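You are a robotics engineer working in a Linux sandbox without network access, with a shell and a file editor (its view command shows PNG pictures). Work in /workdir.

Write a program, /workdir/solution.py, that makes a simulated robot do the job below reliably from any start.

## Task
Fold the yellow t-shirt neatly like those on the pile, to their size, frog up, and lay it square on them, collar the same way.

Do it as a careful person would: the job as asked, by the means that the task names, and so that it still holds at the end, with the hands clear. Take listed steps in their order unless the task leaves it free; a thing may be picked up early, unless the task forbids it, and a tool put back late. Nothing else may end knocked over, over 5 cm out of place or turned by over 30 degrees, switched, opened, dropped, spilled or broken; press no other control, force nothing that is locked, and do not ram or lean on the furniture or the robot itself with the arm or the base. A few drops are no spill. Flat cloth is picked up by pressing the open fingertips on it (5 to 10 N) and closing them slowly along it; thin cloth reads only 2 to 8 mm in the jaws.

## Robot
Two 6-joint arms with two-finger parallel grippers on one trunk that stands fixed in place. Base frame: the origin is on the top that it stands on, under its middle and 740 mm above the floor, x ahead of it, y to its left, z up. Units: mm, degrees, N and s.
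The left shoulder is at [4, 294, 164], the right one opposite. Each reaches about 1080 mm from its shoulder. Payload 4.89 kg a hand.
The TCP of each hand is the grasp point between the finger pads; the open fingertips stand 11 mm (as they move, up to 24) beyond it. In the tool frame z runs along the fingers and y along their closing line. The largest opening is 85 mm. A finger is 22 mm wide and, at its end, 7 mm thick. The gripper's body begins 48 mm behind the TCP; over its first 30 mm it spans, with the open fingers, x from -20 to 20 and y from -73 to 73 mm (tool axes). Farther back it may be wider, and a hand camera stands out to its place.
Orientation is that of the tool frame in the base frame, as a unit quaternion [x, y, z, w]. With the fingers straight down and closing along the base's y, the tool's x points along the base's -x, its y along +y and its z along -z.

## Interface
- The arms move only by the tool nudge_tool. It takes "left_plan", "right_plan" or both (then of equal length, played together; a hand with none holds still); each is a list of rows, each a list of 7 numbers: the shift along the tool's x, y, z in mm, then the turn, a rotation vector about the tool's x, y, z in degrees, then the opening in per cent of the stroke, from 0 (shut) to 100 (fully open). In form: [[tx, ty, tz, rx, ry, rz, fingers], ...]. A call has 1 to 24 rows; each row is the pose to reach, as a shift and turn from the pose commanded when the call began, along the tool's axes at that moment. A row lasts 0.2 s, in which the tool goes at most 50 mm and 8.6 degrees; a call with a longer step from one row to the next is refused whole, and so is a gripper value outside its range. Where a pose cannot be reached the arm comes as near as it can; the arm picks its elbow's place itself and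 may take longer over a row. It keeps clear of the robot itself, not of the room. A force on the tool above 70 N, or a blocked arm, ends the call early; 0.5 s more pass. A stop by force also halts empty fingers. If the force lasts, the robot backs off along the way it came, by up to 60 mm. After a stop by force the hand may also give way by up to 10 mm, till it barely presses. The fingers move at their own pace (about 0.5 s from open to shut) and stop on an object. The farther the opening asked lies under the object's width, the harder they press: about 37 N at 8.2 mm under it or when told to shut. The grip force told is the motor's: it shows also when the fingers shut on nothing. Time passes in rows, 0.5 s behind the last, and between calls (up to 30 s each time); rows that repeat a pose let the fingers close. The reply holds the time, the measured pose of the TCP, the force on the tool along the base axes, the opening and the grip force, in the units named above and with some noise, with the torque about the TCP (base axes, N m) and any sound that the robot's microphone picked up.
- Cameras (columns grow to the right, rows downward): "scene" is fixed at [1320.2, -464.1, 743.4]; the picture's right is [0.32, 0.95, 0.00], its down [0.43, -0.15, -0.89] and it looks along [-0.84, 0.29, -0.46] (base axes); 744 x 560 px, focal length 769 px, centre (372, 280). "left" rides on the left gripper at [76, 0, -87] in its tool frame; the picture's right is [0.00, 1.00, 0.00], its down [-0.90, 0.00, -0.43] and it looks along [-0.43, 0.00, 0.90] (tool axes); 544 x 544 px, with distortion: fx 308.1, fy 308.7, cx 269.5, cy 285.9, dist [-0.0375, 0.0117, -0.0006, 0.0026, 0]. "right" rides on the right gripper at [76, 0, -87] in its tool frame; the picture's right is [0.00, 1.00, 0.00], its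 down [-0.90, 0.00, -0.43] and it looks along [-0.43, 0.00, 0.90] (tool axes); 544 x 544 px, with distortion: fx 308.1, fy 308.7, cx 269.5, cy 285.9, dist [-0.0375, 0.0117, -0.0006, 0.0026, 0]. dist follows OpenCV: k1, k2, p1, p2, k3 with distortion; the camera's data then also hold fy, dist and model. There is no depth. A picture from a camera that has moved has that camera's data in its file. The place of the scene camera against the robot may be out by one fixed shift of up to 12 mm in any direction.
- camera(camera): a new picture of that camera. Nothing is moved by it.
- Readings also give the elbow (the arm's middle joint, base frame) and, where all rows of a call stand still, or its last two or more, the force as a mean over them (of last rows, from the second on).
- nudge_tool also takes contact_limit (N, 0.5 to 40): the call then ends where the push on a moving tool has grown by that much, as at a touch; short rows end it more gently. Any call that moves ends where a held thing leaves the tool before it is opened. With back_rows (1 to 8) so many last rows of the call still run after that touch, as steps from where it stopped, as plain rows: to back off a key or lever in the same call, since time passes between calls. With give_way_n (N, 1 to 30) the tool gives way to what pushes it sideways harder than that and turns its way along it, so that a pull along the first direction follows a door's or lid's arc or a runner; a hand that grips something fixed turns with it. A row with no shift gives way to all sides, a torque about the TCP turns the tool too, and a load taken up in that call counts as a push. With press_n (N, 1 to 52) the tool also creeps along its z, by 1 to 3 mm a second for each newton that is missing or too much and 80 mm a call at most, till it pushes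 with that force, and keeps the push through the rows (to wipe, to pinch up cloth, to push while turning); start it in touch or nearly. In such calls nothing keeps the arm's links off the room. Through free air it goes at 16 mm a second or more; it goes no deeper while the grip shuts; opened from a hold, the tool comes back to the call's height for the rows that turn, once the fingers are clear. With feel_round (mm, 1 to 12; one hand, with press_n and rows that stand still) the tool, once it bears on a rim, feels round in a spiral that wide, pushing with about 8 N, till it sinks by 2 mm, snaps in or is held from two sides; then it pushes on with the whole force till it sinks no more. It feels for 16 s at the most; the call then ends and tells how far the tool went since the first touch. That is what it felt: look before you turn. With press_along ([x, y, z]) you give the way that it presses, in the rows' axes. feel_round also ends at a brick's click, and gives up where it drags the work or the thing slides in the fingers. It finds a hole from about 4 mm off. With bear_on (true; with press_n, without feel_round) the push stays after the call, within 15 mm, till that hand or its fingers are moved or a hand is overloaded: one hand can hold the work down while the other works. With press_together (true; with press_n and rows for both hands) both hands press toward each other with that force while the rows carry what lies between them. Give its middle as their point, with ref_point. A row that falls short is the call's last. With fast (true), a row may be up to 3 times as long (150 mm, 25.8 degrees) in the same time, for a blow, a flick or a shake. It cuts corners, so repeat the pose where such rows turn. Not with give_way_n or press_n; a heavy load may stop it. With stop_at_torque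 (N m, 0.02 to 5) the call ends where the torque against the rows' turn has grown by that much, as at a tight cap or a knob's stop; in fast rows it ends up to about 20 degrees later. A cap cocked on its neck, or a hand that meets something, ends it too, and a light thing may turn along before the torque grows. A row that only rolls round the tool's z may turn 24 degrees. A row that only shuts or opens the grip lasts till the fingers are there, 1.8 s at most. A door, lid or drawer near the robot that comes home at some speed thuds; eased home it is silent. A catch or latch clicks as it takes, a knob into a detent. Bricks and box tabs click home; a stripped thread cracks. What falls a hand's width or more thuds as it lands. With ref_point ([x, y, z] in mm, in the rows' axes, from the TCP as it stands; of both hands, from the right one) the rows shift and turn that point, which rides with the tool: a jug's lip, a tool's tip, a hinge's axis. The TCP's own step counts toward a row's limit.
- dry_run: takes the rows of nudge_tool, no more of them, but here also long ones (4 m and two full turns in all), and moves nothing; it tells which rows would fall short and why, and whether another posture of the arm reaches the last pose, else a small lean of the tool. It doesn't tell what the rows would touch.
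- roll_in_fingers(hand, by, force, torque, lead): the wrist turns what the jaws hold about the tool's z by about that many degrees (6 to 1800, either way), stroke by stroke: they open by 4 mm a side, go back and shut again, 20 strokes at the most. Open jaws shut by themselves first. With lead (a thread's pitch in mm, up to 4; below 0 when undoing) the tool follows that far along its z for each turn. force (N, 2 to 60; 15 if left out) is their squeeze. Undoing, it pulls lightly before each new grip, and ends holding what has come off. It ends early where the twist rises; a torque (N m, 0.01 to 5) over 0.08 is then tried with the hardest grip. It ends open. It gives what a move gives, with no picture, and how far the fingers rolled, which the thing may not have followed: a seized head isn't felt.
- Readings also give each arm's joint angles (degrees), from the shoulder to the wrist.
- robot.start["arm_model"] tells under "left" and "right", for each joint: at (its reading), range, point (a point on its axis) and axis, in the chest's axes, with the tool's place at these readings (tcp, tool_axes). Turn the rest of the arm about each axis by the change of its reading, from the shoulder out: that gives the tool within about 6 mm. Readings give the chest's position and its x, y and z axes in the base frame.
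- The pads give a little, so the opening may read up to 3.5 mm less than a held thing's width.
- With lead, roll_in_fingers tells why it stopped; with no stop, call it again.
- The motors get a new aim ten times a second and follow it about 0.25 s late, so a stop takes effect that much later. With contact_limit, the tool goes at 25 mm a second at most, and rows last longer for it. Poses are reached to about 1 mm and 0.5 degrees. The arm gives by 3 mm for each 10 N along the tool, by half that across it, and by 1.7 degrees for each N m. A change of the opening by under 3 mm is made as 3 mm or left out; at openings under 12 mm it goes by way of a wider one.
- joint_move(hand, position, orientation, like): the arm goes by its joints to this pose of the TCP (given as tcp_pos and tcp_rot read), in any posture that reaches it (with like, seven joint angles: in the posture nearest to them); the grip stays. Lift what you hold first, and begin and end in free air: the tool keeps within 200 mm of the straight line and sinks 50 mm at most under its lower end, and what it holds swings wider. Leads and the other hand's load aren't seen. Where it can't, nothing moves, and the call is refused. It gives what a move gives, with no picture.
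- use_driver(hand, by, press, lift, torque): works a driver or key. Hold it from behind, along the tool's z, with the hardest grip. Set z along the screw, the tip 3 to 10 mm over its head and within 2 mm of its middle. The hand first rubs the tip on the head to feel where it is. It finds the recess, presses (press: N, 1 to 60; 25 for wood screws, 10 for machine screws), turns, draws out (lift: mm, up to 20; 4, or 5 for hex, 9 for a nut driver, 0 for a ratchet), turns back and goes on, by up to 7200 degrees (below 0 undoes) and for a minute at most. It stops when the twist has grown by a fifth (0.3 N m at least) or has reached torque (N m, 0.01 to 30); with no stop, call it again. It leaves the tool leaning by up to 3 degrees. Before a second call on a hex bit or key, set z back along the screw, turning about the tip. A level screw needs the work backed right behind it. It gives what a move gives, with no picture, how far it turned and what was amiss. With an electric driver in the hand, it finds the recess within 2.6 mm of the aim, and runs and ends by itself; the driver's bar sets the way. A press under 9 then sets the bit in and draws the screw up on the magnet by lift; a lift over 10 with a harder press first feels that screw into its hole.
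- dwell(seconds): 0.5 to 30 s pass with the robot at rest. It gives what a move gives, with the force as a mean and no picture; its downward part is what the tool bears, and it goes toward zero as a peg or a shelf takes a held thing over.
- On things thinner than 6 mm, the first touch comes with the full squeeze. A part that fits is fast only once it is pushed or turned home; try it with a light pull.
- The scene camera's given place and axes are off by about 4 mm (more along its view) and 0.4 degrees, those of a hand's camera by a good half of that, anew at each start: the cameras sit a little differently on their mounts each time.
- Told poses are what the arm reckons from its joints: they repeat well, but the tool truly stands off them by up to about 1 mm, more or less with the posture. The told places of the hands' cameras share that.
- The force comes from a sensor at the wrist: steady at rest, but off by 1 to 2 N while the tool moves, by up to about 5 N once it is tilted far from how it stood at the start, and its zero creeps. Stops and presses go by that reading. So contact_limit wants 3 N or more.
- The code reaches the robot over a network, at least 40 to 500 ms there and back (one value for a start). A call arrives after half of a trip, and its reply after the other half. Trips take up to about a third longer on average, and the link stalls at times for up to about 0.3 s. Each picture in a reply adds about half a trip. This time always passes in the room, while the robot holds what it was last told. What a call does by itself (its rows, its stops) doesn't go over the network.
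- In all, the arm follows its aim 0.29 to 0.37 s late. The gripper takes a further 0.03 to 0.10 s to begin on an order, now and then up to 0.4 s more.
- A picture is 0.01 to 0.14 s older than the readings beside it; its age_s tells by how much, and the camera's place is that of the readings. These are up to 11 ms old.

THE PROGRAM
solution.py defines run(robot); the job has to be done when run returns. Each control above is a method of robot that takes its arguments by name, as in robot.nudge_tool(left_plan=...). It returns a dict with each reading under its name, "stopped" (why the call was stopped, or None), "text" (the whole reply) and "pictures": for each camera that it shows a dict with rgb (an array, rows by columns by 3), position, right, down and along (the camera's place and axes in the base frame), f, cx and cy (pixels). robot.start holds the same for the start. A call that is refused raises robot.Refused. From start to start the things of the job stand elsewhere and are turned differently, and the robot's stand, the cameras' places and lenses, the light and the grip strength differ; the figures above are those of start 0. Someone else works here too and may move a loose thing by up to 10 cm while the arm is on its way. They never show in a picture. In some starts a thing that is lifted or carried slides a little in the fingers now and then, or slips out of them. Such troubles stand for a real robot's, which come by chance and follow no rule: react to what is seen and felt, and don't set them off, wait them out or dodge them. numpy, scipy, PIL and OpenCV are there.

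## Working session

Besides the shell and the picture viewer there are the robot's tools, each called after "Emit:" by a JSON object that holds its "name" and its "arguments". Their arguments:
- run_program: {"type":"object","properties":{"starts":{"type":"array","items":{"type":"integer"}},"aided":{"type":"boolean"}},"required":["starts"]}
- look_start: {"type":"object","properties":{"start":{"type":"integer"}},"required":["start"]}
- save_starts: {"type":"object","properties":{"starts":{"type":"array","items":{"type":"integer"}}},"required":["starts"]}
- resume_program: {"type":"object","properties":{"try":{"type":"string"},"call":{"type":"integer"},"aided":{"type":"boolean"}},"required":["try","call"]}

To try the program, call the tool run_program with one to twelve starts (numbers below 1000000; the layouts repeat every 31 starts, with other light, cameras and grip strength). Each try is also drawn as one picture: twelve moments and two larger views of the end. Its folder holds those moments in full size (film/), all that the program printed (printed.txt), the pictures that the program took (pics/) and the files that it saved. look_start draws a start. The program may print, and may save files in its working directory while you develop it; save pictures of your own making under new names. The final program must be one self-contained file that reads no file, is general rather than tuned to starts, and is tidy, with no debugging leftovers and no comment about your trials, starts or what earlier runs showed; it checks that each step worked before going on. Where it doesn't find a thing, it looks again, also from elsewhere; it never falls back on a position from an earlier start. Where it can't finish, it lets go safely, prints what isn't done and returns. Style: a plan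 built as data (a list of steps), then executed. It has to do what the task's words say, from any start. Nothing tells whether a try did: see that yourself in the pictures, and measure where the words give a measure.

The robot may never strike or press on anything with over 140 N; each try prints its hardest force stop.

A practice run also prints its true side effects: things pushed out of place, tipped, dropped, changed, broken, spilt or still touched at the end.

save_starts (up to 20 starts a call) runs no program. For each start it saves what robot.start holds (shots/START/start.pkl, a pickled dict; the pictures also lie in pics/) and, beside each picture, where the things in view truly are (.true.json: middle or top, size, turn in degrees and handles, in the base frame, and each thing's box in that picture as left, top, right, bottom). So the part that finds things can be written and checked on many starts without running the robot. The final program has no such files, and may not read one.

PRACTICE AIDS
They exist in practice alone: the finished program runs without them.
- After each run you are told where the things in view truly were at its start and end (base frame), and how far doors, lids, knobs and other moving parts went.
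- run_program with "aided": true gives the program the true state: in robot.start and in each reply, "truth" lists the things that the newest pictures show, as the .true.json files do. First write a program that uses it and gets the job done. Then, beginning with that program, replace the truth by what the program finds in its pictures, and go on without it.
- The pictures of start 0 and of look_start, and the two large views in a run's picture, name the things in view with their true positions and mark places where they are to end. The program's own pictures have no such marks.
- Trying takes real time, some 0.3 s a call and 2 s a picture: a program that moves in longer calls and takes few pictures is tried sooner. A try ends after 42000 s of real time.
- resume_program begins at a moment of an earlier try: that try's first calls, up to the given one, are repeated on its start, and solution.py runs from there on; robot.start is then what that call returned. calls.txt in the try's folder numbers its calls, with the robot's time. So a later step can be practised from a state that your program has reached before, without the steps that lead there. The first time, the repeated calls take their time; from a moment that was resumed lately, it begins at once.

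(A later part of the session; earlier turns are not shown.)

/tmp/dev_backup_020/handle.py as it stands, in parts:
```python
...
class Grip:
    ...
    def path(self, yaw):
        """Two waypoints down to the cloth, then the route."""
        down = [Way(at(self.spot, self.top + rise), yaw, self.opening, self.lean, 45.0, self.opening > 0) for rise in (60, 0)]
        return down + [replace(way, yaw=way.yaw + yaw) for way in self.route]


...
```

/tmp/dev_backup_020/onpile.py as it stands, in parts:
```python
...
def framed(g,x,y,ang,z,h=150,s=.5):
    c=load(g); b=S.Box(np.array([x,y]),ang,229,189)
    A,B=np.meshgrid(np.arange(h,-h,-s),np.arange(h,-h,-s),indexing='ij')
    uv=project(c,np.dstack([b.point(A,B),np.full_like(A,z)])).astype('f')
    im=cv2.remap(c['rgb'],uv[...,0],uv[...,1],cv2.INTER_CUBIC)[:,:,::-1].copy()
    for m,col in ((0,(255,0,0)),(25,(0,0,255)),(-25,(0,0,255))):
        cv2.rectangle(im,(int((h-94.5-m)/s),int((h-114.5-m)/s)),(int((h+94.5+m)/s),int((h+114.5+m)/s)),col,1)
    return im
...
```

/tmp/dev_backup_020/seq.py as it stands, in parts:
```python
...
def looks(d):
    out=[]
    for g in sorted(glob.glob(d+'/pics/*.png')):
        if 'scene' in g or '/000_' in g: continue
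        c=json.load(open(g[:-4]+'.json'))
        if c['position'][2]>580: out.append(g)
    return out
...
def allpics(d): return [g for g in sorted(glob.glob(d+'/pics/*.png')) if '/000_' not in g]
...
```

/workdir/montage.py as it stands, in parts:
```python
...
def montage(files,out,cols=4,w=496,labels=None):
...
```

View /workdir/view/a.png

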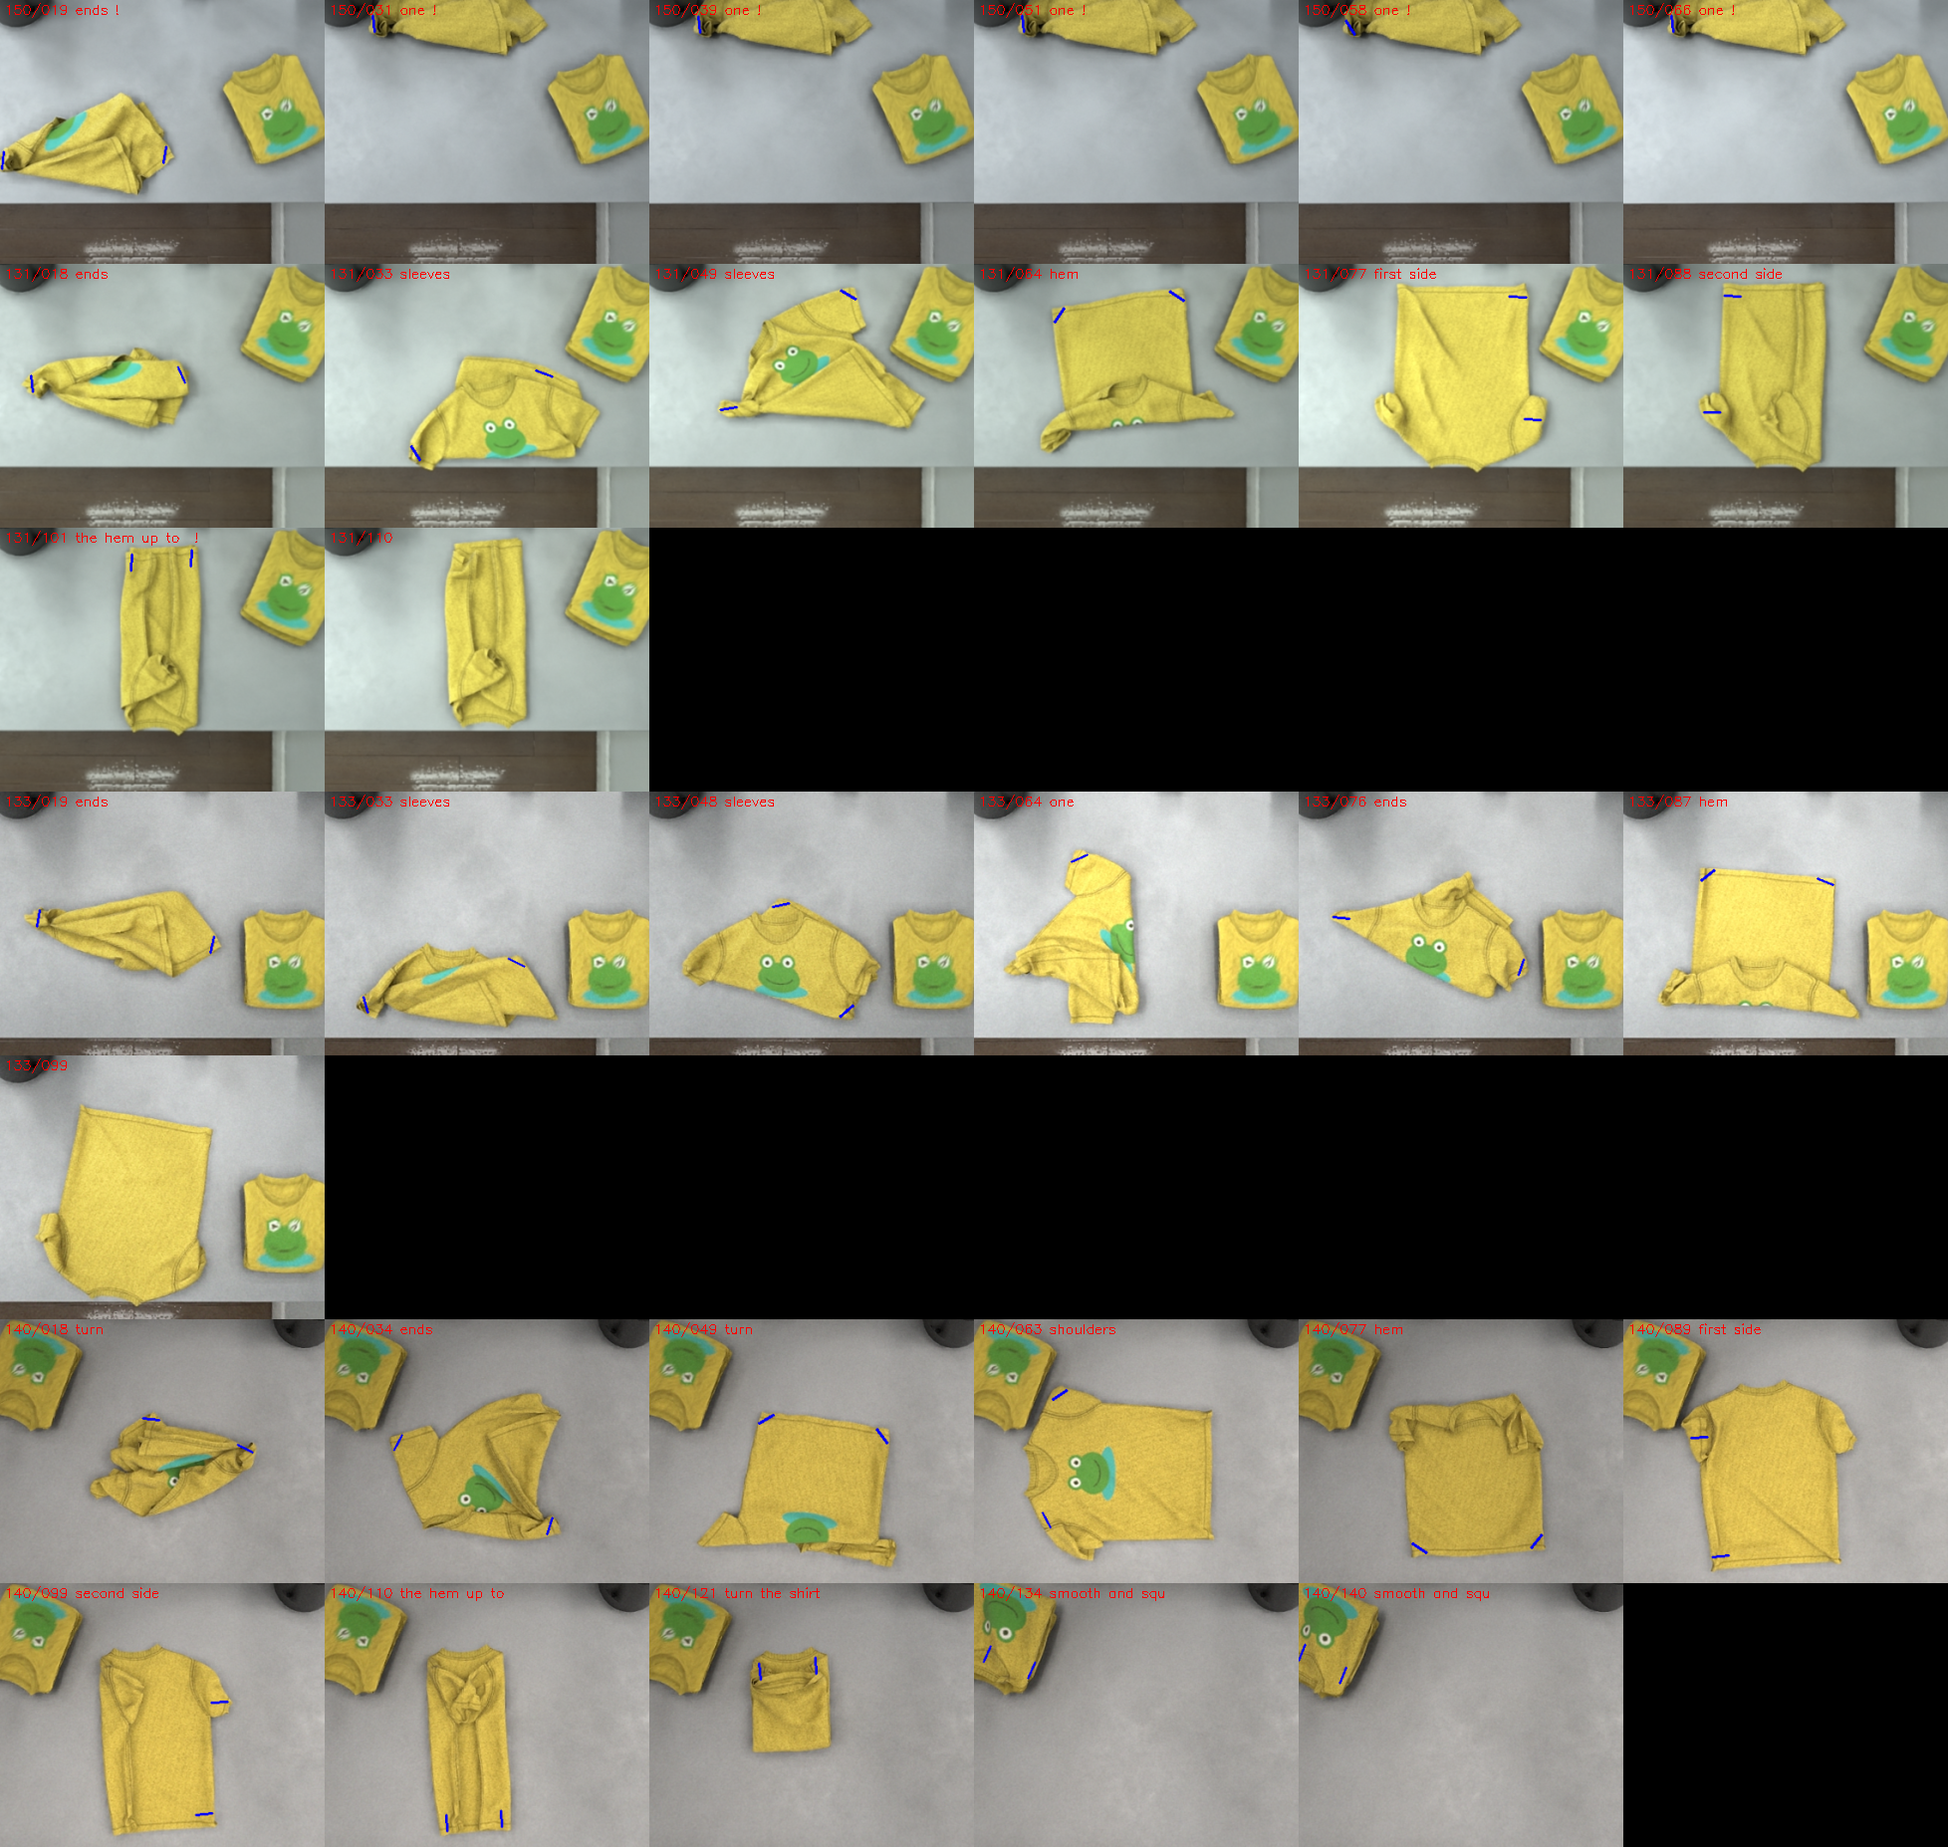

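```bash
cd /workdir && ls runs/020_start128/film; sed -n '/STEP fold the hem/,$p' runs/020_start131/log.txt | cut -c1-170 | head -30; grep -h -E "^(profile|flat\?)" runs/020_start{124,127,130,128,136,140,146,131}/log.txt | cut -c1-220
```

```text
00_0s.png
01_20s.png
02_40s.png
03_62s.png
04_79s.png
05_98s.png
06_115s.png
07_143s.png
08_163s.png
09_198s.png
10_232s.png
11_269s.png
STEP fold the hem up to the shoulders
hem sides (np.float64(80.28859785220973), np.float64(-87.32973436136575))
take 3 room -0 {'left': (array([142.5, -11.9]), -92), 'right': (array([ 151.9, -152. ]), 88)}
#78 t=201.3 (+8.1) real=37 rows=19  
      left tip [143.9  -9.4  13.1] yaw -92 lean [-3.8 29.6] F [0.3, 0.7, 1.1] w 31.9 gf 0.1
      right tip [ 147.8 -152.3   12.8] yaw 87 lean [-4.5  5.5] F [-0.6, 0.3, 0.5] w 32.5 gf 0.0
#79 t=207.6 (+6.3) real=290 rows=4 {'press_n': 7.0} 
      left tip [145.  -14.3   7. ] yaw -92 lean [-3.8 29.7] F [-1.4, 2.3, 11.6] w 11.2 gf 0.2
      right tip [ 148.  -153.2    4.5] yaw 87 lean [-4.4  5.5] F [-0.8, -1.3, 7.7] w 11.2 gf 0.0
#80 t=213.3 (+5.7) real=280 rows=1  
      left tip [145.1 -14.2   6.6] yaw -92 lean [-3.8 29.8] F [-0.7, 1.9, 9.5] w 0.3 gf 0.2
      right tip [ 148.5 -153.4    4.5] yaw 87 lean [-4.4  5.3] F [-1.2, 1.0, 6.2] w 3.1 gf 9.3
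setback a pinch came up empty
#81 t=216.1 (+2.8) real=85 rows=9  
      left tip [144.  -14.9 150.4] yaw -92 lean [-0.  -0.3] F [0.6, 0.8, -0.7] w 49.6 gf 0.1
      right tip [ 149.8 -153.6  161. ] yaw 87 lean [18.2 -0.3] F [0.0, 0.2, -1.0] w 50.4 gf 0.1
#82 t=219.9 (+3.8) real=11 rows=15  
      left tip [340.4 268.1 400.4] yaw 0 lean [11.7 -0.3] F [0.4, -0.1, -0.7] w 82.9 gf 0.2
      right tip [ 493.6 -149.8  540.6] yaw -0 lean [12.4 -0. ] F [-0.1, 0.0, -0.7] w 85.1 gf 0.1
#83 pic left {"centre": [331.0, -87.0, 8.0], "corners": [[102.0, -2.0, 3.0], [110.0, -160.0, 5.0], [540.0, -141.0, 12.0], [521.0, 4.0, 6.0]], "top_z": 36.0, "own_corners"
#84 pic right {"centre": [331.0, -87.0, 8.0], "corners": [[102.0, -2.0, 3.0], [110.0, -160.0, 5.0], [540.0, -141.0, 12.0], [521.0, 4.0, 6.0]], "top_z": 36.0, "own_corners
halved -234.49342262327707 201.38041970712024 [-13. -13. -10.  -7.  -6.  -3.  -1.   0.   1.   2.   3.   3.   4.   5.   6.   9.  10.  10.  11.  12. -12.  -9.  -6.   1.   4
 -17.]
LEFT ['fold the hem up to the shoulders', 'turn the shirt over onto the pile', 'smooth and square it on the pile']
wall 1798492442.706867
flat? Box(middle=array([423.4, -14.8]), angle=np.float64(-1.9579586578809438), length=np.float64(433.2204231277257), width=np.float64(313.4537513875053)) off 4.4 sleeves -199.7605333854907 220.90651158356806
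profile 1 [-9. -8. -9. -6. -5. -4. -3. -2. -1. -1. -1. -0.  0. -0. -1. -0. -0. -1. -2. -2.]
profile -1 [13. 13. 13. 15. 16. 16. 16. 15. 15. 15. 14. 13. 12. 11. 12. 13. 14. 14. 13.  8.]
flat? Box(middle=array([432. , -30.5]), angle=np.float64(-1.110796376390907), length=np.float64(432.72023996433325), width=np.float64(303.05705290655106)) off 2.7 sleeves -198.78435094868487 197.2240503945382
profile 1 [-2. -2. -2. -1.  1.  4.  4.  4.  5.  5.  5.  5.  4.  4.  5.  5.  5.  6.  6.  4.]
profile -1 [-2. -2. -4. -5. -1.  3.  3.  4.  4.  1.  1. -1. -2. -2. -1. -1. -1. -1. -2.]
flat? Box(middle=array([414.,  -4.]), angle=np.float64(-2.0250154317321516), length=np.float64(432.81542458814266), width=np.float64(315.77876717191157)) off 4.2 sleeves -189.00817915210322 209.99810700433656
profile 1 [-4. -3.  0.  1.  2.  3.  3.  2.  3.  2.  3.  3.  3.  3.  2.  3.  4.  4.  3.  3.]
profile -1 [-5. -5. -2. -2. -1. -2. -1. -1. -2. -2. -2. -1. -2. -1.  0.  1.  2.  4.  7.  6.]
flat? Box(middle=array([418.4,   2.4]), angle=np.float64(0.09653970377598471), length=np.float64(438.4733722227479), width=np.float64(314.65135560646786)) off 3.9 sleeves -207.37318146878297 198.57789088807937
profile 1 [-5. -5. -4. -4. -2. -2. -0.  1.  1.  3.  3.  2.  2. -0.  2.  1.  1.  1.  1.  1.]
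profile -1 [-3. -3. -6. -6. -4. -4. -1.  1.  1.  1. -0. -0.  0.  0. -2. -1. -1. -1. -1. -1.]
flat? Box(middle=array([384.2, 116.1]), angle=np.float64(169.2709387488664), length=np.float64(434.8245231822694), width=np.float64(310.1220126385528)) off 6.1 sleeves -241.70416472272018 207.99706708267126
profile 1 [18. 17. 18. 18. 17. 15. 15. 15. 12.  8.  4.  4.  4.  3.  2.  0. -1. -2. -3. -4.]
profile -1 [-4. -3. -2. -1.  1.  1.  2.  2.  1.  1.  1.  0. -0. -0. -0.  0.  0.  0.  0.  0.]
flat? Box(middle=array([431.2,  40. ]), angle=np.float64(-176.2247288042786), length=np.float64(432.1756513669453), width=np.float64(310.6330263130885)) off 3.6 sleeves -208.8673217486765 187.3559139891729
profile 1 [ 2.  3.  6.  7.  9. 10. 11. 11. 11. 11. 11. 11. 10. 10.  9.  9.  9.  9.  6.  4.]
profile -1 [-10.  -8.  -7.  -6.  -5.  -5.  -5.  -5.  -6.  -6.  -6.  -6.  -6.  -5.  -5.  -4.  -3.  -1.  -1.  -2.]
flat? Box(middle=array([402.2,  76.8]), angle=np.float64(179.8923685206723), length=np.float64(422.3873762839374), width=np.float64(307.7108373790815)) off 9.6 sleeves -220.9911859058574 199.0155871259477
profile 1 [-5. -5. -4. -4. -4. -2. -2. -2. -2. -2. -2. -2. -2. -2. -2. -2.  0.  0.  0.  0.]
profile -1 [  7.   5.   2.   4.   4.   4.   2.   0.   0.   0.  -4.  -6.  -6.  -8. -10. -10. -12. -12. -18. -22.]
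flat? Box(middle=array([336.7, -77. ]), angle=np.float64(0.1114539909349961), length=np.float64(427.61697923007546), width=np.float64(305.8450179972723)) off 4.9 sleeves -193.05249455640177 208.4543642429745
profile 1 [-3. -2. -1.  2.  2.  3.  4.  5.  4.  4.  3.  2.  3.  2.  2.  1.  2.  3.  4.  5.]
profile -1 [ -3.  -3.  -4.  -1.   0.   2.   4.   4.   3.   3.  -0.  -1.  -2.  -3.  -4.  -4.  -3.  -6.  -7. -10.]
```

View /workdir/runs/020_start128/film.png

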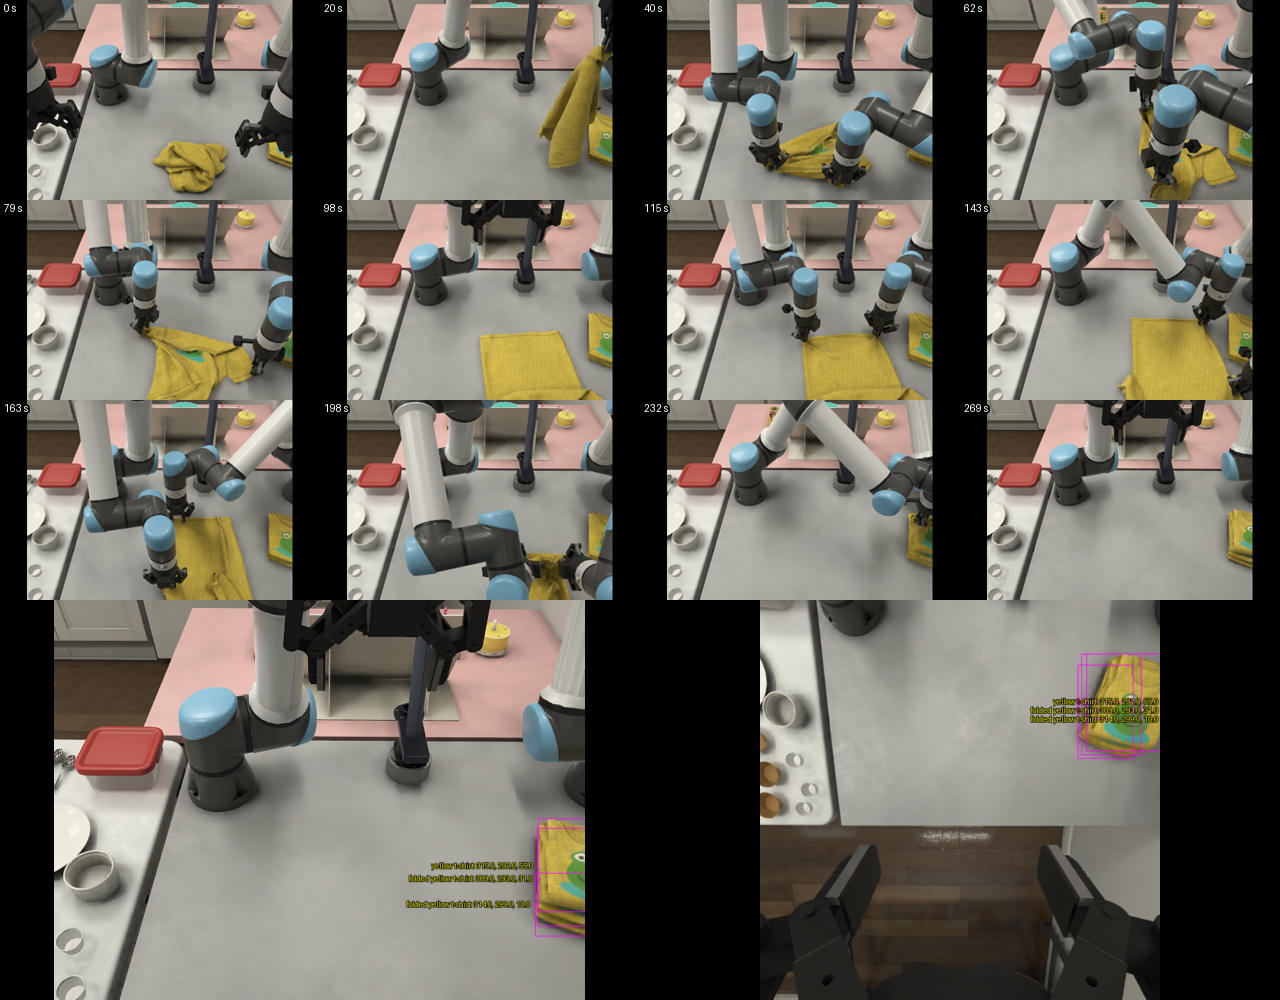

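```bash
cd /workdir && python3 - <<'E'
import re,glob,numpy as np
rows=[]
for d in sorted(glob.glob('runs/01[389]_*')+glob.glob('runs/020_*')):
    try: L=open(d+'/log.txt').read().split('\n')
    except: continue
    calls=[]; name=''
    for l in L:
        if l.startswith(('MOVE','STEP')): name=l[5:22]
        if re.match(r'#\d+ t=',l): calls.append([name,l,{}])
        m=re.match(r' +(left|right) tip \[(.*?)\] yaw (\S+) lean \[(.*?)\] F (\[.*?\]) w (\S+) gf (\S+)',l)
        if m: calls[-1][2][m[1]]=(np.array(m[2].split(),float),float(m[3]),np.array(m[4].split(),float),float(m[6]),float(m[7]))
    for i,(n,l,H) in enumerate(calls):
        if 'press_n' in l and not n.startswith('smooth'):
            k=i+1 if '020' in d[:8] else i
            if k+1>=len(calls): continue
            for h in H:
                ws=[]
                for c in calls[k:k+5]:
                    if h in c[2] and c[2][h][3]<15: ws.append(c[2][h][3])
                    else: break
                rows.append((d[5:],n,h,np.hypot(*H[h][2]),H[h][0][2],ws,calls[k][2][h][4]))
print(len(rows))
for r in rows:
    if r[3]>12 or (r[5] and min(r[5])<1.8): print(r[0],r[1],r[2],'lean %.0f z %.1f'%r[3:5],r[5],r[6])
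E
```

```text
657
013_start31 hem left lean 0 z 2.1 [1.7, 1.7] 43.1
013_start31 fold the hem up t right lean 16 z 5.5 [4.3] 7.2
013_start31 turn the shirt ov right lean 22 z 6.6 [7.3, 6.9, 6.9] 19.5
013_start32 hem right lean 5 z 2.7 [1.9, 1.5] 39.5
013_start34 fold in the first right lean 5 z 3.3 [1.7] 42.1
013_start34 fold the hem up t right lean 16 z 6.1 [3.7] 6.5
013_start34 turn the shirt ov right lean 18 z 7.3 [6.5, 5.1] 21.8
013_start38 hem left lean 15 z 4.3 [1.6, 1.6] 33.3
013_start38 hem right lean 15 z 4.7 [5.1, 5.1] 5.2
013_start38 fold in the secon right lean 16 z 5.3 [1.9] 33.1
013_start38 fold the hem up t left lean 30 z 8.1 [1.9] 33.1
013_start38 turn the shirt ov right lean 18 z 7.7 [0.0] 23.5
013_start38 turn the shirt ov right lean 22 z 10.4 [3.5, 3.5] 32.7
013_start40 fold in the secon right lean 16 z 4.9 [2.7] 6.6
013_start40 turn the shirt ov right lean 22 z 7.2 [3.4, 3.4, 3.0] 34.8
013_start48 turn the shirt ov right lean 22 z 6.8 [3.2, 2.7, 2.7] 30.3
013_start51 hem right lean 16 z 4.5 [4.8, 4.4] 10.8
013_start53 turn the shirt ov right lean 23 z 9.1 [1.4, 1.4, 1.4, 1.4] 30.3
013_start57 fold in the secon right lean 46 z 9.3 [2.9] 34.5
013_start57 fold in the secon right lean 26 z 5.8 [4.1] 34.6
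013_start57 fold the hem up t left lean 41 z 11.0 [0.5] 34.9
013_start57 fold the hem up t left lean 45 z 11.7 [3.6] 7.5
018_start62 fold the hem up t right lean 16 z 6.5 [3.7] 41.5
018_start63 turn right lean 0 z 1.9 [2.0, 1.6, 1.6] 35.3
018_start63 top left lean 0 z 3.9 [1.2, 0.0, 0.0] 1.2
018_start69 hem right lean 25 z 8.0 [2.0, 2.0, 2.0, 2.0] 39.0
018_start69 fold in the secon right lean 20 z 6.7 [3.1] 38.6
018_start69 fold the hem up t left lean 25 z 6.0 [3.5] 9.2
018_start69 fold the hem up t right lean 7 z 6.3 [0.0] 30.6
018_start69 fold the hem up t right lean 5 z 5.4 [1.6] 38.7
018_start82 fold in the first left lean 16 z 5.1 [4.3] 5.4
018_start82 fold in the secon right lean 21 z 6.0 [2.3] 36.7
018_start82 fold the hem up t left lean 21 z 7.4 [3.2] 5.4
018_start88 ends left lean 0 z 2.4 [2.1, 1.6, 1.6] 42.2
018_start88 ends left lean 0 z 2.1 [0.8] 41.9
019_start100 hem right lean 19 z 6.0 [4.0, 4.0, 4.0] 3.7
019_start100 fold in the secon right lean 40 z 8.5 [2.0] 29.3
019_start93 fold the hem up t right lean 16 z 6.5 [3.6] 35.0
019_start96 fold the hem up t right lean 16 z 5.6 [3.9, 3.6] 38.8
019_start98 hem right lean 14 z 4.8 [3.6, 3.6, 3.6] 9.6
019_start98 fold in the secon right lean 16 z 4.4 [4.4] 8.7
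019_start99 one right lean 25 z 6.4 [2.8, 2.8, 2.8] 11.2
019_start99 fold the hem up t right lean 16 z 6.0 [2.0, 2.0] 36.2
020_start124 hem right lean 20 z 6.1 [2.3, 2.3, 2.3, 2.3] 11.8
020_start128 fold the hem up t right lean 21 z 7.4 [3.0, 2.7] 18.6
020_start130 fold the hem up t right lean 16 z 6.7 [3.9, 2.7] 9.8
020_start131 hem right lean 15 z 4.9 [2.8, 2.8, 2.8, 2.8] 36.8
020_start131 fold in the secon right lean 21 z 6.0 [2.8] 22.0
020_start131 fold the hem up t left lean 30 z 7.0 [0.3] 0.2
020_start136 turn right lean 0 z 2.8 [2.1, 1.5, 1.1, 1.1] 8.5
020_start136 turn the shirt ov right lean 12 z 4.0 [7.2, 6.8, 6.8, 6.5, 6.5] 17.9
020_start150 ends left lean 0 z 2.7 [1.9, 1.9, 1.1] 11.7
```

```bash
cd /workdir && cat dev/steps.py dev/onpile.py dev/ends.py; cat > dev/packets.py <<'E'
# packets.py cols pats : the strip before the half fold, the packet, and the laid shirt
import sys,re; sys.path.insert(0,'/workdir/dev')
from seq import *
import onpile
def entries(pats):
    for d in sorted(g for p in pats for g in glob.glob(p)):
        if not os.path.exists(d+'/log.txt'): continue
        L=open(d+'/log.txt').read().split('\n'); P=allpics(d); k=-1; body=None; lastlook=None; LK=looks(d)
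        for i,l in enumerate(L):
            if re.match(r'#\d+ pic',l):
                k+=1
                if k<len(P) and P[k] in LK: lastlook=P[k]
            m=re.match(r'flat\? Box\(middle=array\(\[(.*?)\]\), angle=(?:np.float64\()?([-\d.]+)',l)
            if m: body=(*[float(x) for x in m[1].split(',')],float(m[2]))
            if l.startswith('STEP') and body:
                ws=[]
                for j in range(i,len(L)):
                    if re.match(r'#\d+ pic',L[j]): break
                    ws+=[float(x) for x in re.findall(r' w (\S+)',L[j]) if float(x)<8.3 or 'turn the' in l and float(x)<12]
                yield d,l[5:],lastlook,body,ws[-2:]
if __name__=='__main__':
    ims=[];lab=[]; cols=int(sys.argv[1]); w=None
    for d,step,g,b,ws in entries(sys.argv[2:]):
        if step.startswith('fold the hem'): w=ws
        if step.startswith('turn the'):
            a=np.radians(b[2]); ims.append(onpile.framed(g,b[0]+90*np.cos(a),b[1]+90*np.sin(a),b[2],10.)); lab.append(d.split('start')[1]+' %s %s'%(w,ws))
    montage(ims,'/workdir/view/a.png',cols,min(600,1960//cols),lab)
E
python3 dev/packets.py 5 'runs/018*' 'runs/019*' 'runs/020*'
```

```text
# steps.py runs... : shirt-frame views before side 1, side 2, hem fold, transfer (last occurrence)
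import sys,re; sys.path.insert(0,'/workdir/dev')
from body import *
import seq
ims=[];lab=[]
for d in sys.argv[1:]:
    L=seq.looks(d); M=seq.marks(d); b=None; row=[]
    for key in ('first side','second side','the hem up','turn the'):
        G=[g for g in L if key in M.get(g,dict(t=''))['t']]
        if not G: row.append((np.zeros((490,540,3),'u1'),'')); continue
        if b is None: im,b=framed(G[0])
        else: im,_=framed(G[0],b)
        if b is not None:
            for x,y,yaw in M[G[0]]['g']:
                h=19.5*np.array([-np.sin(np.radians(yaw)),np.cos(np.radians(yaw))]); P=lambda q:(int(270-b.local(q)[1]),int(245-b.local(q)[0]))
                cv2.line(im,P([x,y]-h),P([x,y]+h),(255,0,0),1)
        row.append((im,d.split('start')[1]+'/'+os.path.basename(G[0])[:3]))
    for im,l in row: ims.append(im[:,20:-20] if im.shape[1]>200 else im); lab.append(l)
cols=8 if len(ims)>12 else 4
montage(ims,'view/a.png',cols,1960//cols,lab)
# onpile.py cols pic:x:y:angle:z ... : ortho in the pile's true frame with its nominal box
import sys; sys.path.insert(0,'/workdir/dev')
from ld import *
from vis0 import project
import numpy as np, cv2
S=src('core.py','vision.py')
def framed(g,x,y,ang,z,h=150,s=.5):
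    c=load(g); b=S.Box(np.array([x,y]),ang,229,189)
    A,B=np.meshgrid(np.arange(h,-h,-s),np.arange(h,-h,-s),indexing='ij')
    uv=project(c,np.dstack([b.point(A,B),np.full_like(A,z)])).astype('f')
    im=cv2.remap(c['rgb'],uv[...,0],uv[...,1],cv2.INTER_CUBIC)[:,:,::-1].copy()
    for m,col in ((0,(255,0,0)),(25,(0,0,255)),(-25,(0,0,255))):
        cv2.rectangle(im,(int((h-94.5-m)/s),int((h-114.5-m)/s)),(int((h+94.5+m)/s),int((h+114.5+m)/s)),col,1)
    return im
if __name__=='__main__':
    ims=[];lab=[]
    for a in sys.argv[2:]:
        g,*r=a.split(':'); ims.append(framed(g,*map(float,r))); lab.append(g[5:].replace('pics/',''))
    montage(ims,'view/a.png',int(sys.argv[1]),min(600,1950//int(sys.argv[1])),lab)
# collects (run, pile box, top pictures after laying)
import sys,re; sys.path.insert(0,'/workdir/dev')
from ld import *
import numpy as np, cv2, seq
def collect(pats,S):
    out=[]
    for d in sorted(sum((glob.glob(p) for p in pats),[])):
        if not os.path.exists(d+'/log.txt'): continue
        P=[g for g in seq.allpics(d) if 'scene' not in g]; low=[g for g in P if 450<json.load(open(g[:-4]+'.json'))['position'][2]<660]
        txt=open(d+'/log.txt').read()
        if 'packet' not in txt: continue
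        m=re.search(r'^pile Box\(middle=array\(\[ *(-?[\d.]+) *, *(-?[\d.]+) *\]\), angle=(?:np.float64\()?(-?[\d.]+)',txt,re.M)
        if not m: continue
        pile=S.Box(np.array([float(m[1]),float(m[2])]),float(m[3]),214,182); hand='left' if pile.middle[1]>0 else 'right'
        n=len(re.findall(r'pic '+hand,txt[txt.rindex('packet'):]))
        G=[g for g in P if hand in g]
        if n: out.append((d,pile,G[-n-1],G[-n:]))
    return out
if __name__=='__main__':
    S=src('core.py','vision.py')
    for d,p,ref,G in collect(['runs/01*'],S): print(d,p.middle,round(p.angle),ref[-14:],[g[-14:] for g in G])
```

View /workdir/view/a.png

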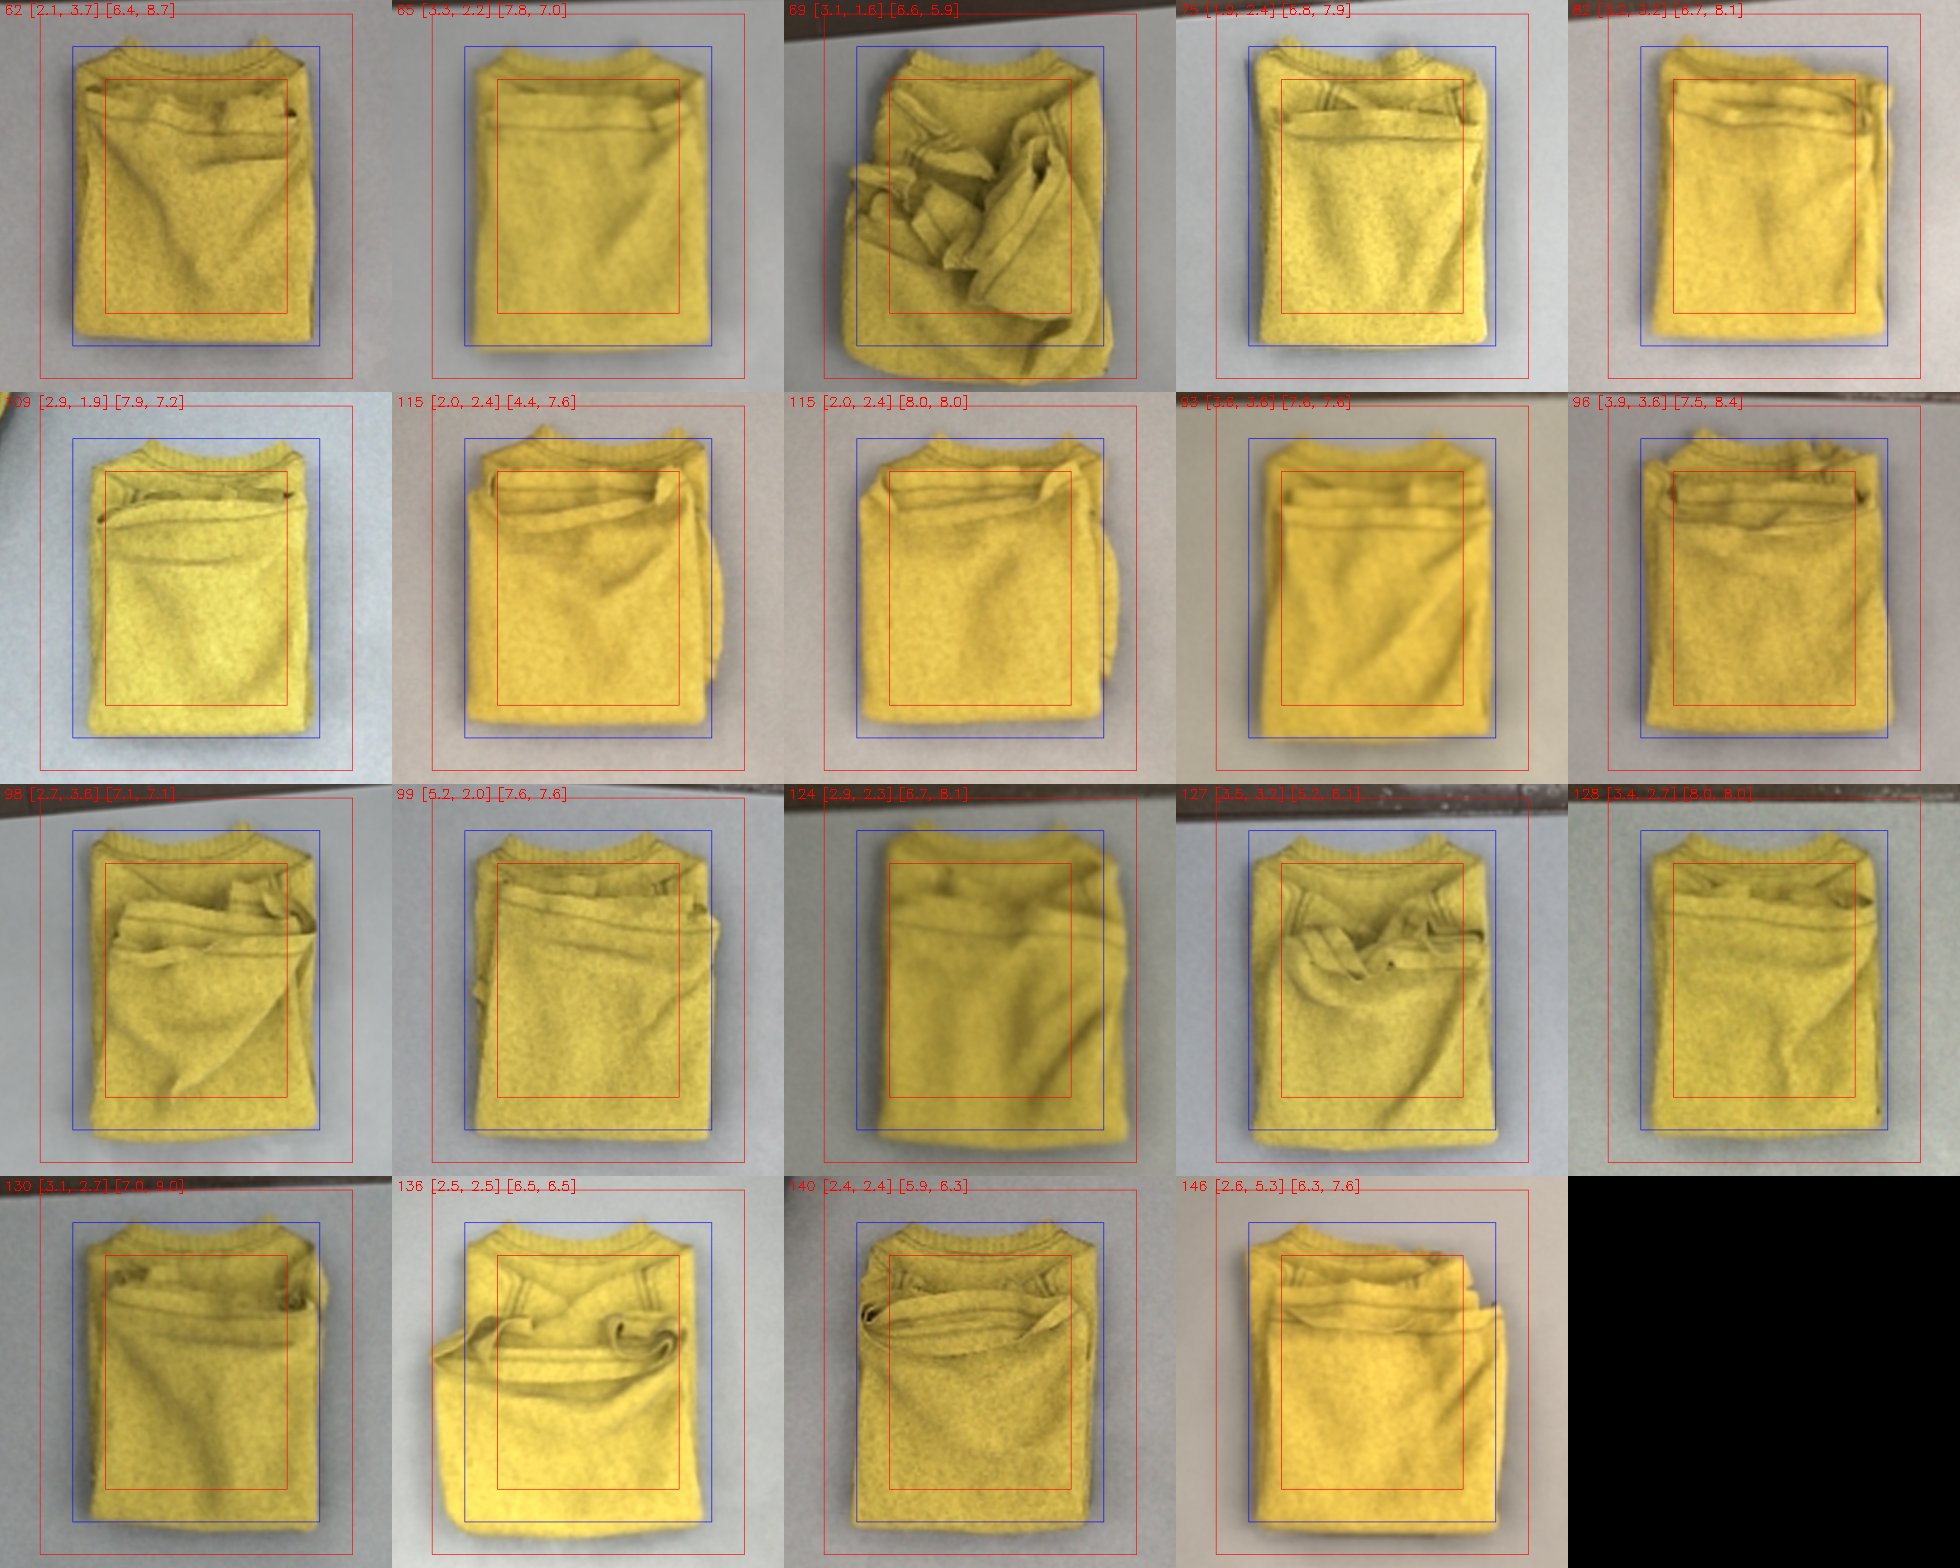

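```bash
cd /workdir && cat > dev/grips.py <<'E'
import sys,re; sys.path.insert(0,'/workdir/dev')
from seq import *
def moves(pats):
    for d in sorted(g for p in pats for g in glob.glob(p)):
        if not os.path.exists(d+'/log.txt'): continue
        L=open(d+'/log.txt').read().split('\n'); P=allpics(d); k=-1; LK=looks(d); g=None; T=None; prev=''
        for i,l in enumerate(L):
            m=re.match(r'#\d+ pic \w+ ?(.*)',l)
            if m:
                k+=1
                if k<len(P) and P[k] in LK: g=P[k]
                if m[1].strip().startswith('{'): T=json.loads(m[1])
            if l.startswith('MOVE'):
                t=next((x for x in L[i:i+8] if x.startswith('take')),'')
                G=np.array([(float(a),float(b)) for a,b in re.findall(r'array\(\[ *(-?[\d.]+) *, *(-?[\d.]+) *\]\)',t)])
                yield d,prev,l[5:],g,T,G; prev=l[5:]
def names(T,G):
    C=np.array(T['own_corners'])[:,:2]; out=''
    for p in G:
        D=np.linalg.norm(C-p,axis=1); out+=('hhss'[D.argmin()] if D.min()<65 else '?')
    return ''.join(sorted(out))
if __name__=='__main__':
    last=None
    for d,prev,name,g,T,G in moves(sys.argv[1:]):
        if d!=last: print('\n',d[5:],end=': '); last=d
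        print(name+'('+(names(T,G) if T and len(G) else '')+')',end=' ')
E
python3 dev/grips.py 'runs/013*' 'runs/018*' 'runs/019*' 'runs/020*'
```

```text
 013_start31: one(s) ends(hs) deepest(ss) hem(hh) 
 013_start32: one(s) ends(ss) hem(hh) hem(hh) hem(hh) ends(?h) deepest(?s) one(h) ends(hs) 
 013_start33: one(s) ends(ss) hem(hh) hem(hh) hem(hh) ends(hs) deepest(ss) hem(hh) hem(hh) 
 013_start34: one(s) ends(ss) hem(hh) hem(hh) 
 013_start38: one(s) ends(hs) deepest(hs) one(h) ends(?h) hem(hh) hem(hh) hem(hh) 
 013_start40: one(s) ends(ss) hem(hh) 
 013_start44: one(s) ends(ss) hem(hh) hem(hh) 
 013_start48: one(s) ends(hs) deepest(ss) hem(hh) hem(hh) 
 013_start51: one(s) ends(hs) deepest(ss) hem(hh) hem(hh) hem(hh) 
 013_start53: one(s) ends(ss) hem(hh) hem(hh) hem(hh) 
 013_start57: one(s) ends(ss) hem(hh) 
 013_start61: one(s) ends(ss) hem(hh) hem(hh) hem(hh) ends(hs) deepest(ss) hem(hh) hem(hh) 
 018_start62: one(s) ends(hs) deepest(ss) hem(hh) 
 018_start63: one(s) ends(ss) top(ss) ends(hs) deepest(ss) turn(hh) top(?s) ends(?h) deepest(?s) 
 018_start64: one(s) ends(hs) deepest(?h) one(h) ends(hs) deepest(hs) one(h) ends(hs) deepest(ss) 
 018_start65: one(s) ends(hs) deepest(ss) hem(hh) 
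 018_start69: one(s) ends(hs) deepest(hs) one(h) ends(?h) deepest(?h) top(?s) hem(hh) 
 018_start71: one(s) ends(hs) deepest(hs) one(h) ends(hs) deepest(ss) hem(hh) top(??) top(??) 
 018_start75: one(s) ends(ss) hem(hh) 
 018_start78: one(s) ends(ss) turn(hh) top(?s) top(ss) top(?s) one(h) ends(hs) deepest(hs) 
 018_start82: one(s) ends(hs) deepest(ss) hem(hh) 
 018_start84: one(s) ends(hs) deepest(ss) turn(hh) top(ss) top(ss) top(ss) one(h) ends(hs) 
 018_start88: one(s) ends(hs) deepest(hs) one(h) ends(hs) deepest(hs) one(h) ends(hs) one(h) 
 018_start91: one(s) ends(ss) top(?s) top(ss) top(ss) one(s) ends(hs) deepest(ss) turn(hh) 
 019_start100: one(s) ends(ss) hem(hh) shoulders(??) hem(hh) 
 019_start102: one(s) ends(hs) 
 019_start103: one(s) ends(ss) 
 019_start109: one(s) ends(hs) sleeves(ss) hem(hh) 
 019_start113: one(s) ends(hs) 
 019_start115: one(s) ends(ss) turn(hh) shoulders(?s) hem(hh) 
 019_start93: one(s) ends(hs) sleeves(ss) hem(hh) 
 019_start94: one(s) ends(ss) turn(hh) shoulders(?s) ends(?h) sleeves(?s) hem(hh) hem(hh) 
 019_start95: one(s) ends(hs) 
 019_start96: one(s) ends(ss) hem(hh) 
 019_start98: one(s) ends(hs) sleeves(ss) hem(hh) 
 019_start99: one(s) ends(hs) one(s) ends(ss) hem(hh) shoulders(ss) hem(hh) 
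 020_start124: one(s) ends(hs) sleeves(ss) hem(hh) shoulders(??) hem(hh) 
 020_start125: one(s) ends(ss) turn(hh) shoulders(ss) 
 020_start127: one(s) ends(hs) sleeves(ss) hem(hh) 
 020_start128: one(s) turn(hs) ends(ss) hem(hh) 
 020_start130: one(s) ends(ss) hem(hh) 
 020_start131: one(s) ends(ss) sleeves(?s) sleeves(ss) hem(hh) 
 020_start133: one(s) ends(hs) sleeves(?s) sleeves(?h) one(s) ends(ss) hem(hh) 
 020_start136: one(s) ends(ss) turn(hh) shoulders(ss) hem(hh) 
 020_start140: one(s) turn(hs) ends(ss) turn(hh) shoulders(?s) hem(hh) 
 020_start145: one(s) ends(ss) turn(hh) shoulders(??) turn(??) 
 020_start146: one(s) ends(hs) sleeves(ss) hem(hh) 
 020_start150: one(s) ends(hs) one(s) one(s) one(s) one(s) one(s) one(s) one(s) one(s) one(s) one(s) one(s) one(s) one(s) one(s) 
```

```bash
cd /workdir && python3 dev/seq.py 6 runs/020_start145:1:7 runs/020_start125:1:7 runs/019_start94:2:10 runs/019_start100:2:8 runs/019_start99:2:8; grep -E "^(MOVE|body|flat|place|take)" runs/020_start145/log.txt | cut -c1-260
```

```text
MOVE one
place [410.  60.] 90.0
take 1 room 8 {'left': (array([363.3,  37.6]), -26)}
body None off inf hem None ends (array([438., -80.]), array([384., 288.])) face up True
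MOVE ends
place [430.   0.] 0.0
take 1 room 12 {'right': (array([442.8, -62.6]), 75), 'left': (array([396. , 276.7]), -82)}
body Box(middle=array([461.3,  46.5]), angle=np.float64(-4.648617073603653), length=np.float64(329.9935197710395), width=np.float64(315.6590381224256)) off 15 hem (array([316., 202.]), array([286., -88.])) ends (array([ 594., -218.]), array([318., 204.])) face
MOVE turn
place [415.  40.] 180.0
place [410.   0.] -90.0
take 1 room 7 {'left': (array([329.8, 187.5]), -46), 'right': (array([301.8, -79.1]), 36)}
body Box(middle=array([417.2,  -8.4]), angle=np.float64(-89.15126467347028), length=np.float64(437.26926120232207), width=np.float64(305.84558663900214)) off 4 hem (array([560., 212.]), array([266., 210.])) ends (array([ 170., -122.]), array([564., 208.])) fac
MOVE shoulders
place [415.  40.] 180.0
take 1 room 11 {'right': (array([ 273.2, -165.7]), 63), 'left': (array([ 524.1, -176.1]), -60)}
body Box(middle=array([405.6,  45.7]), angle=np.float64(-2.7495397681170157), length=np.float64(378.14655532233814), width=np.float64(310.33725660786604)) off 8 hem None ends (array([210., -82.]), array([578., 166.])) face up False
MOVE turn
place [415.  40.] 180.0
place [410.   0.] -90.0
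take 1 room 7 {'left': (array([236.6, 152.2]), -38), 'right': (array([223.3, -73.1]), 34)}
```

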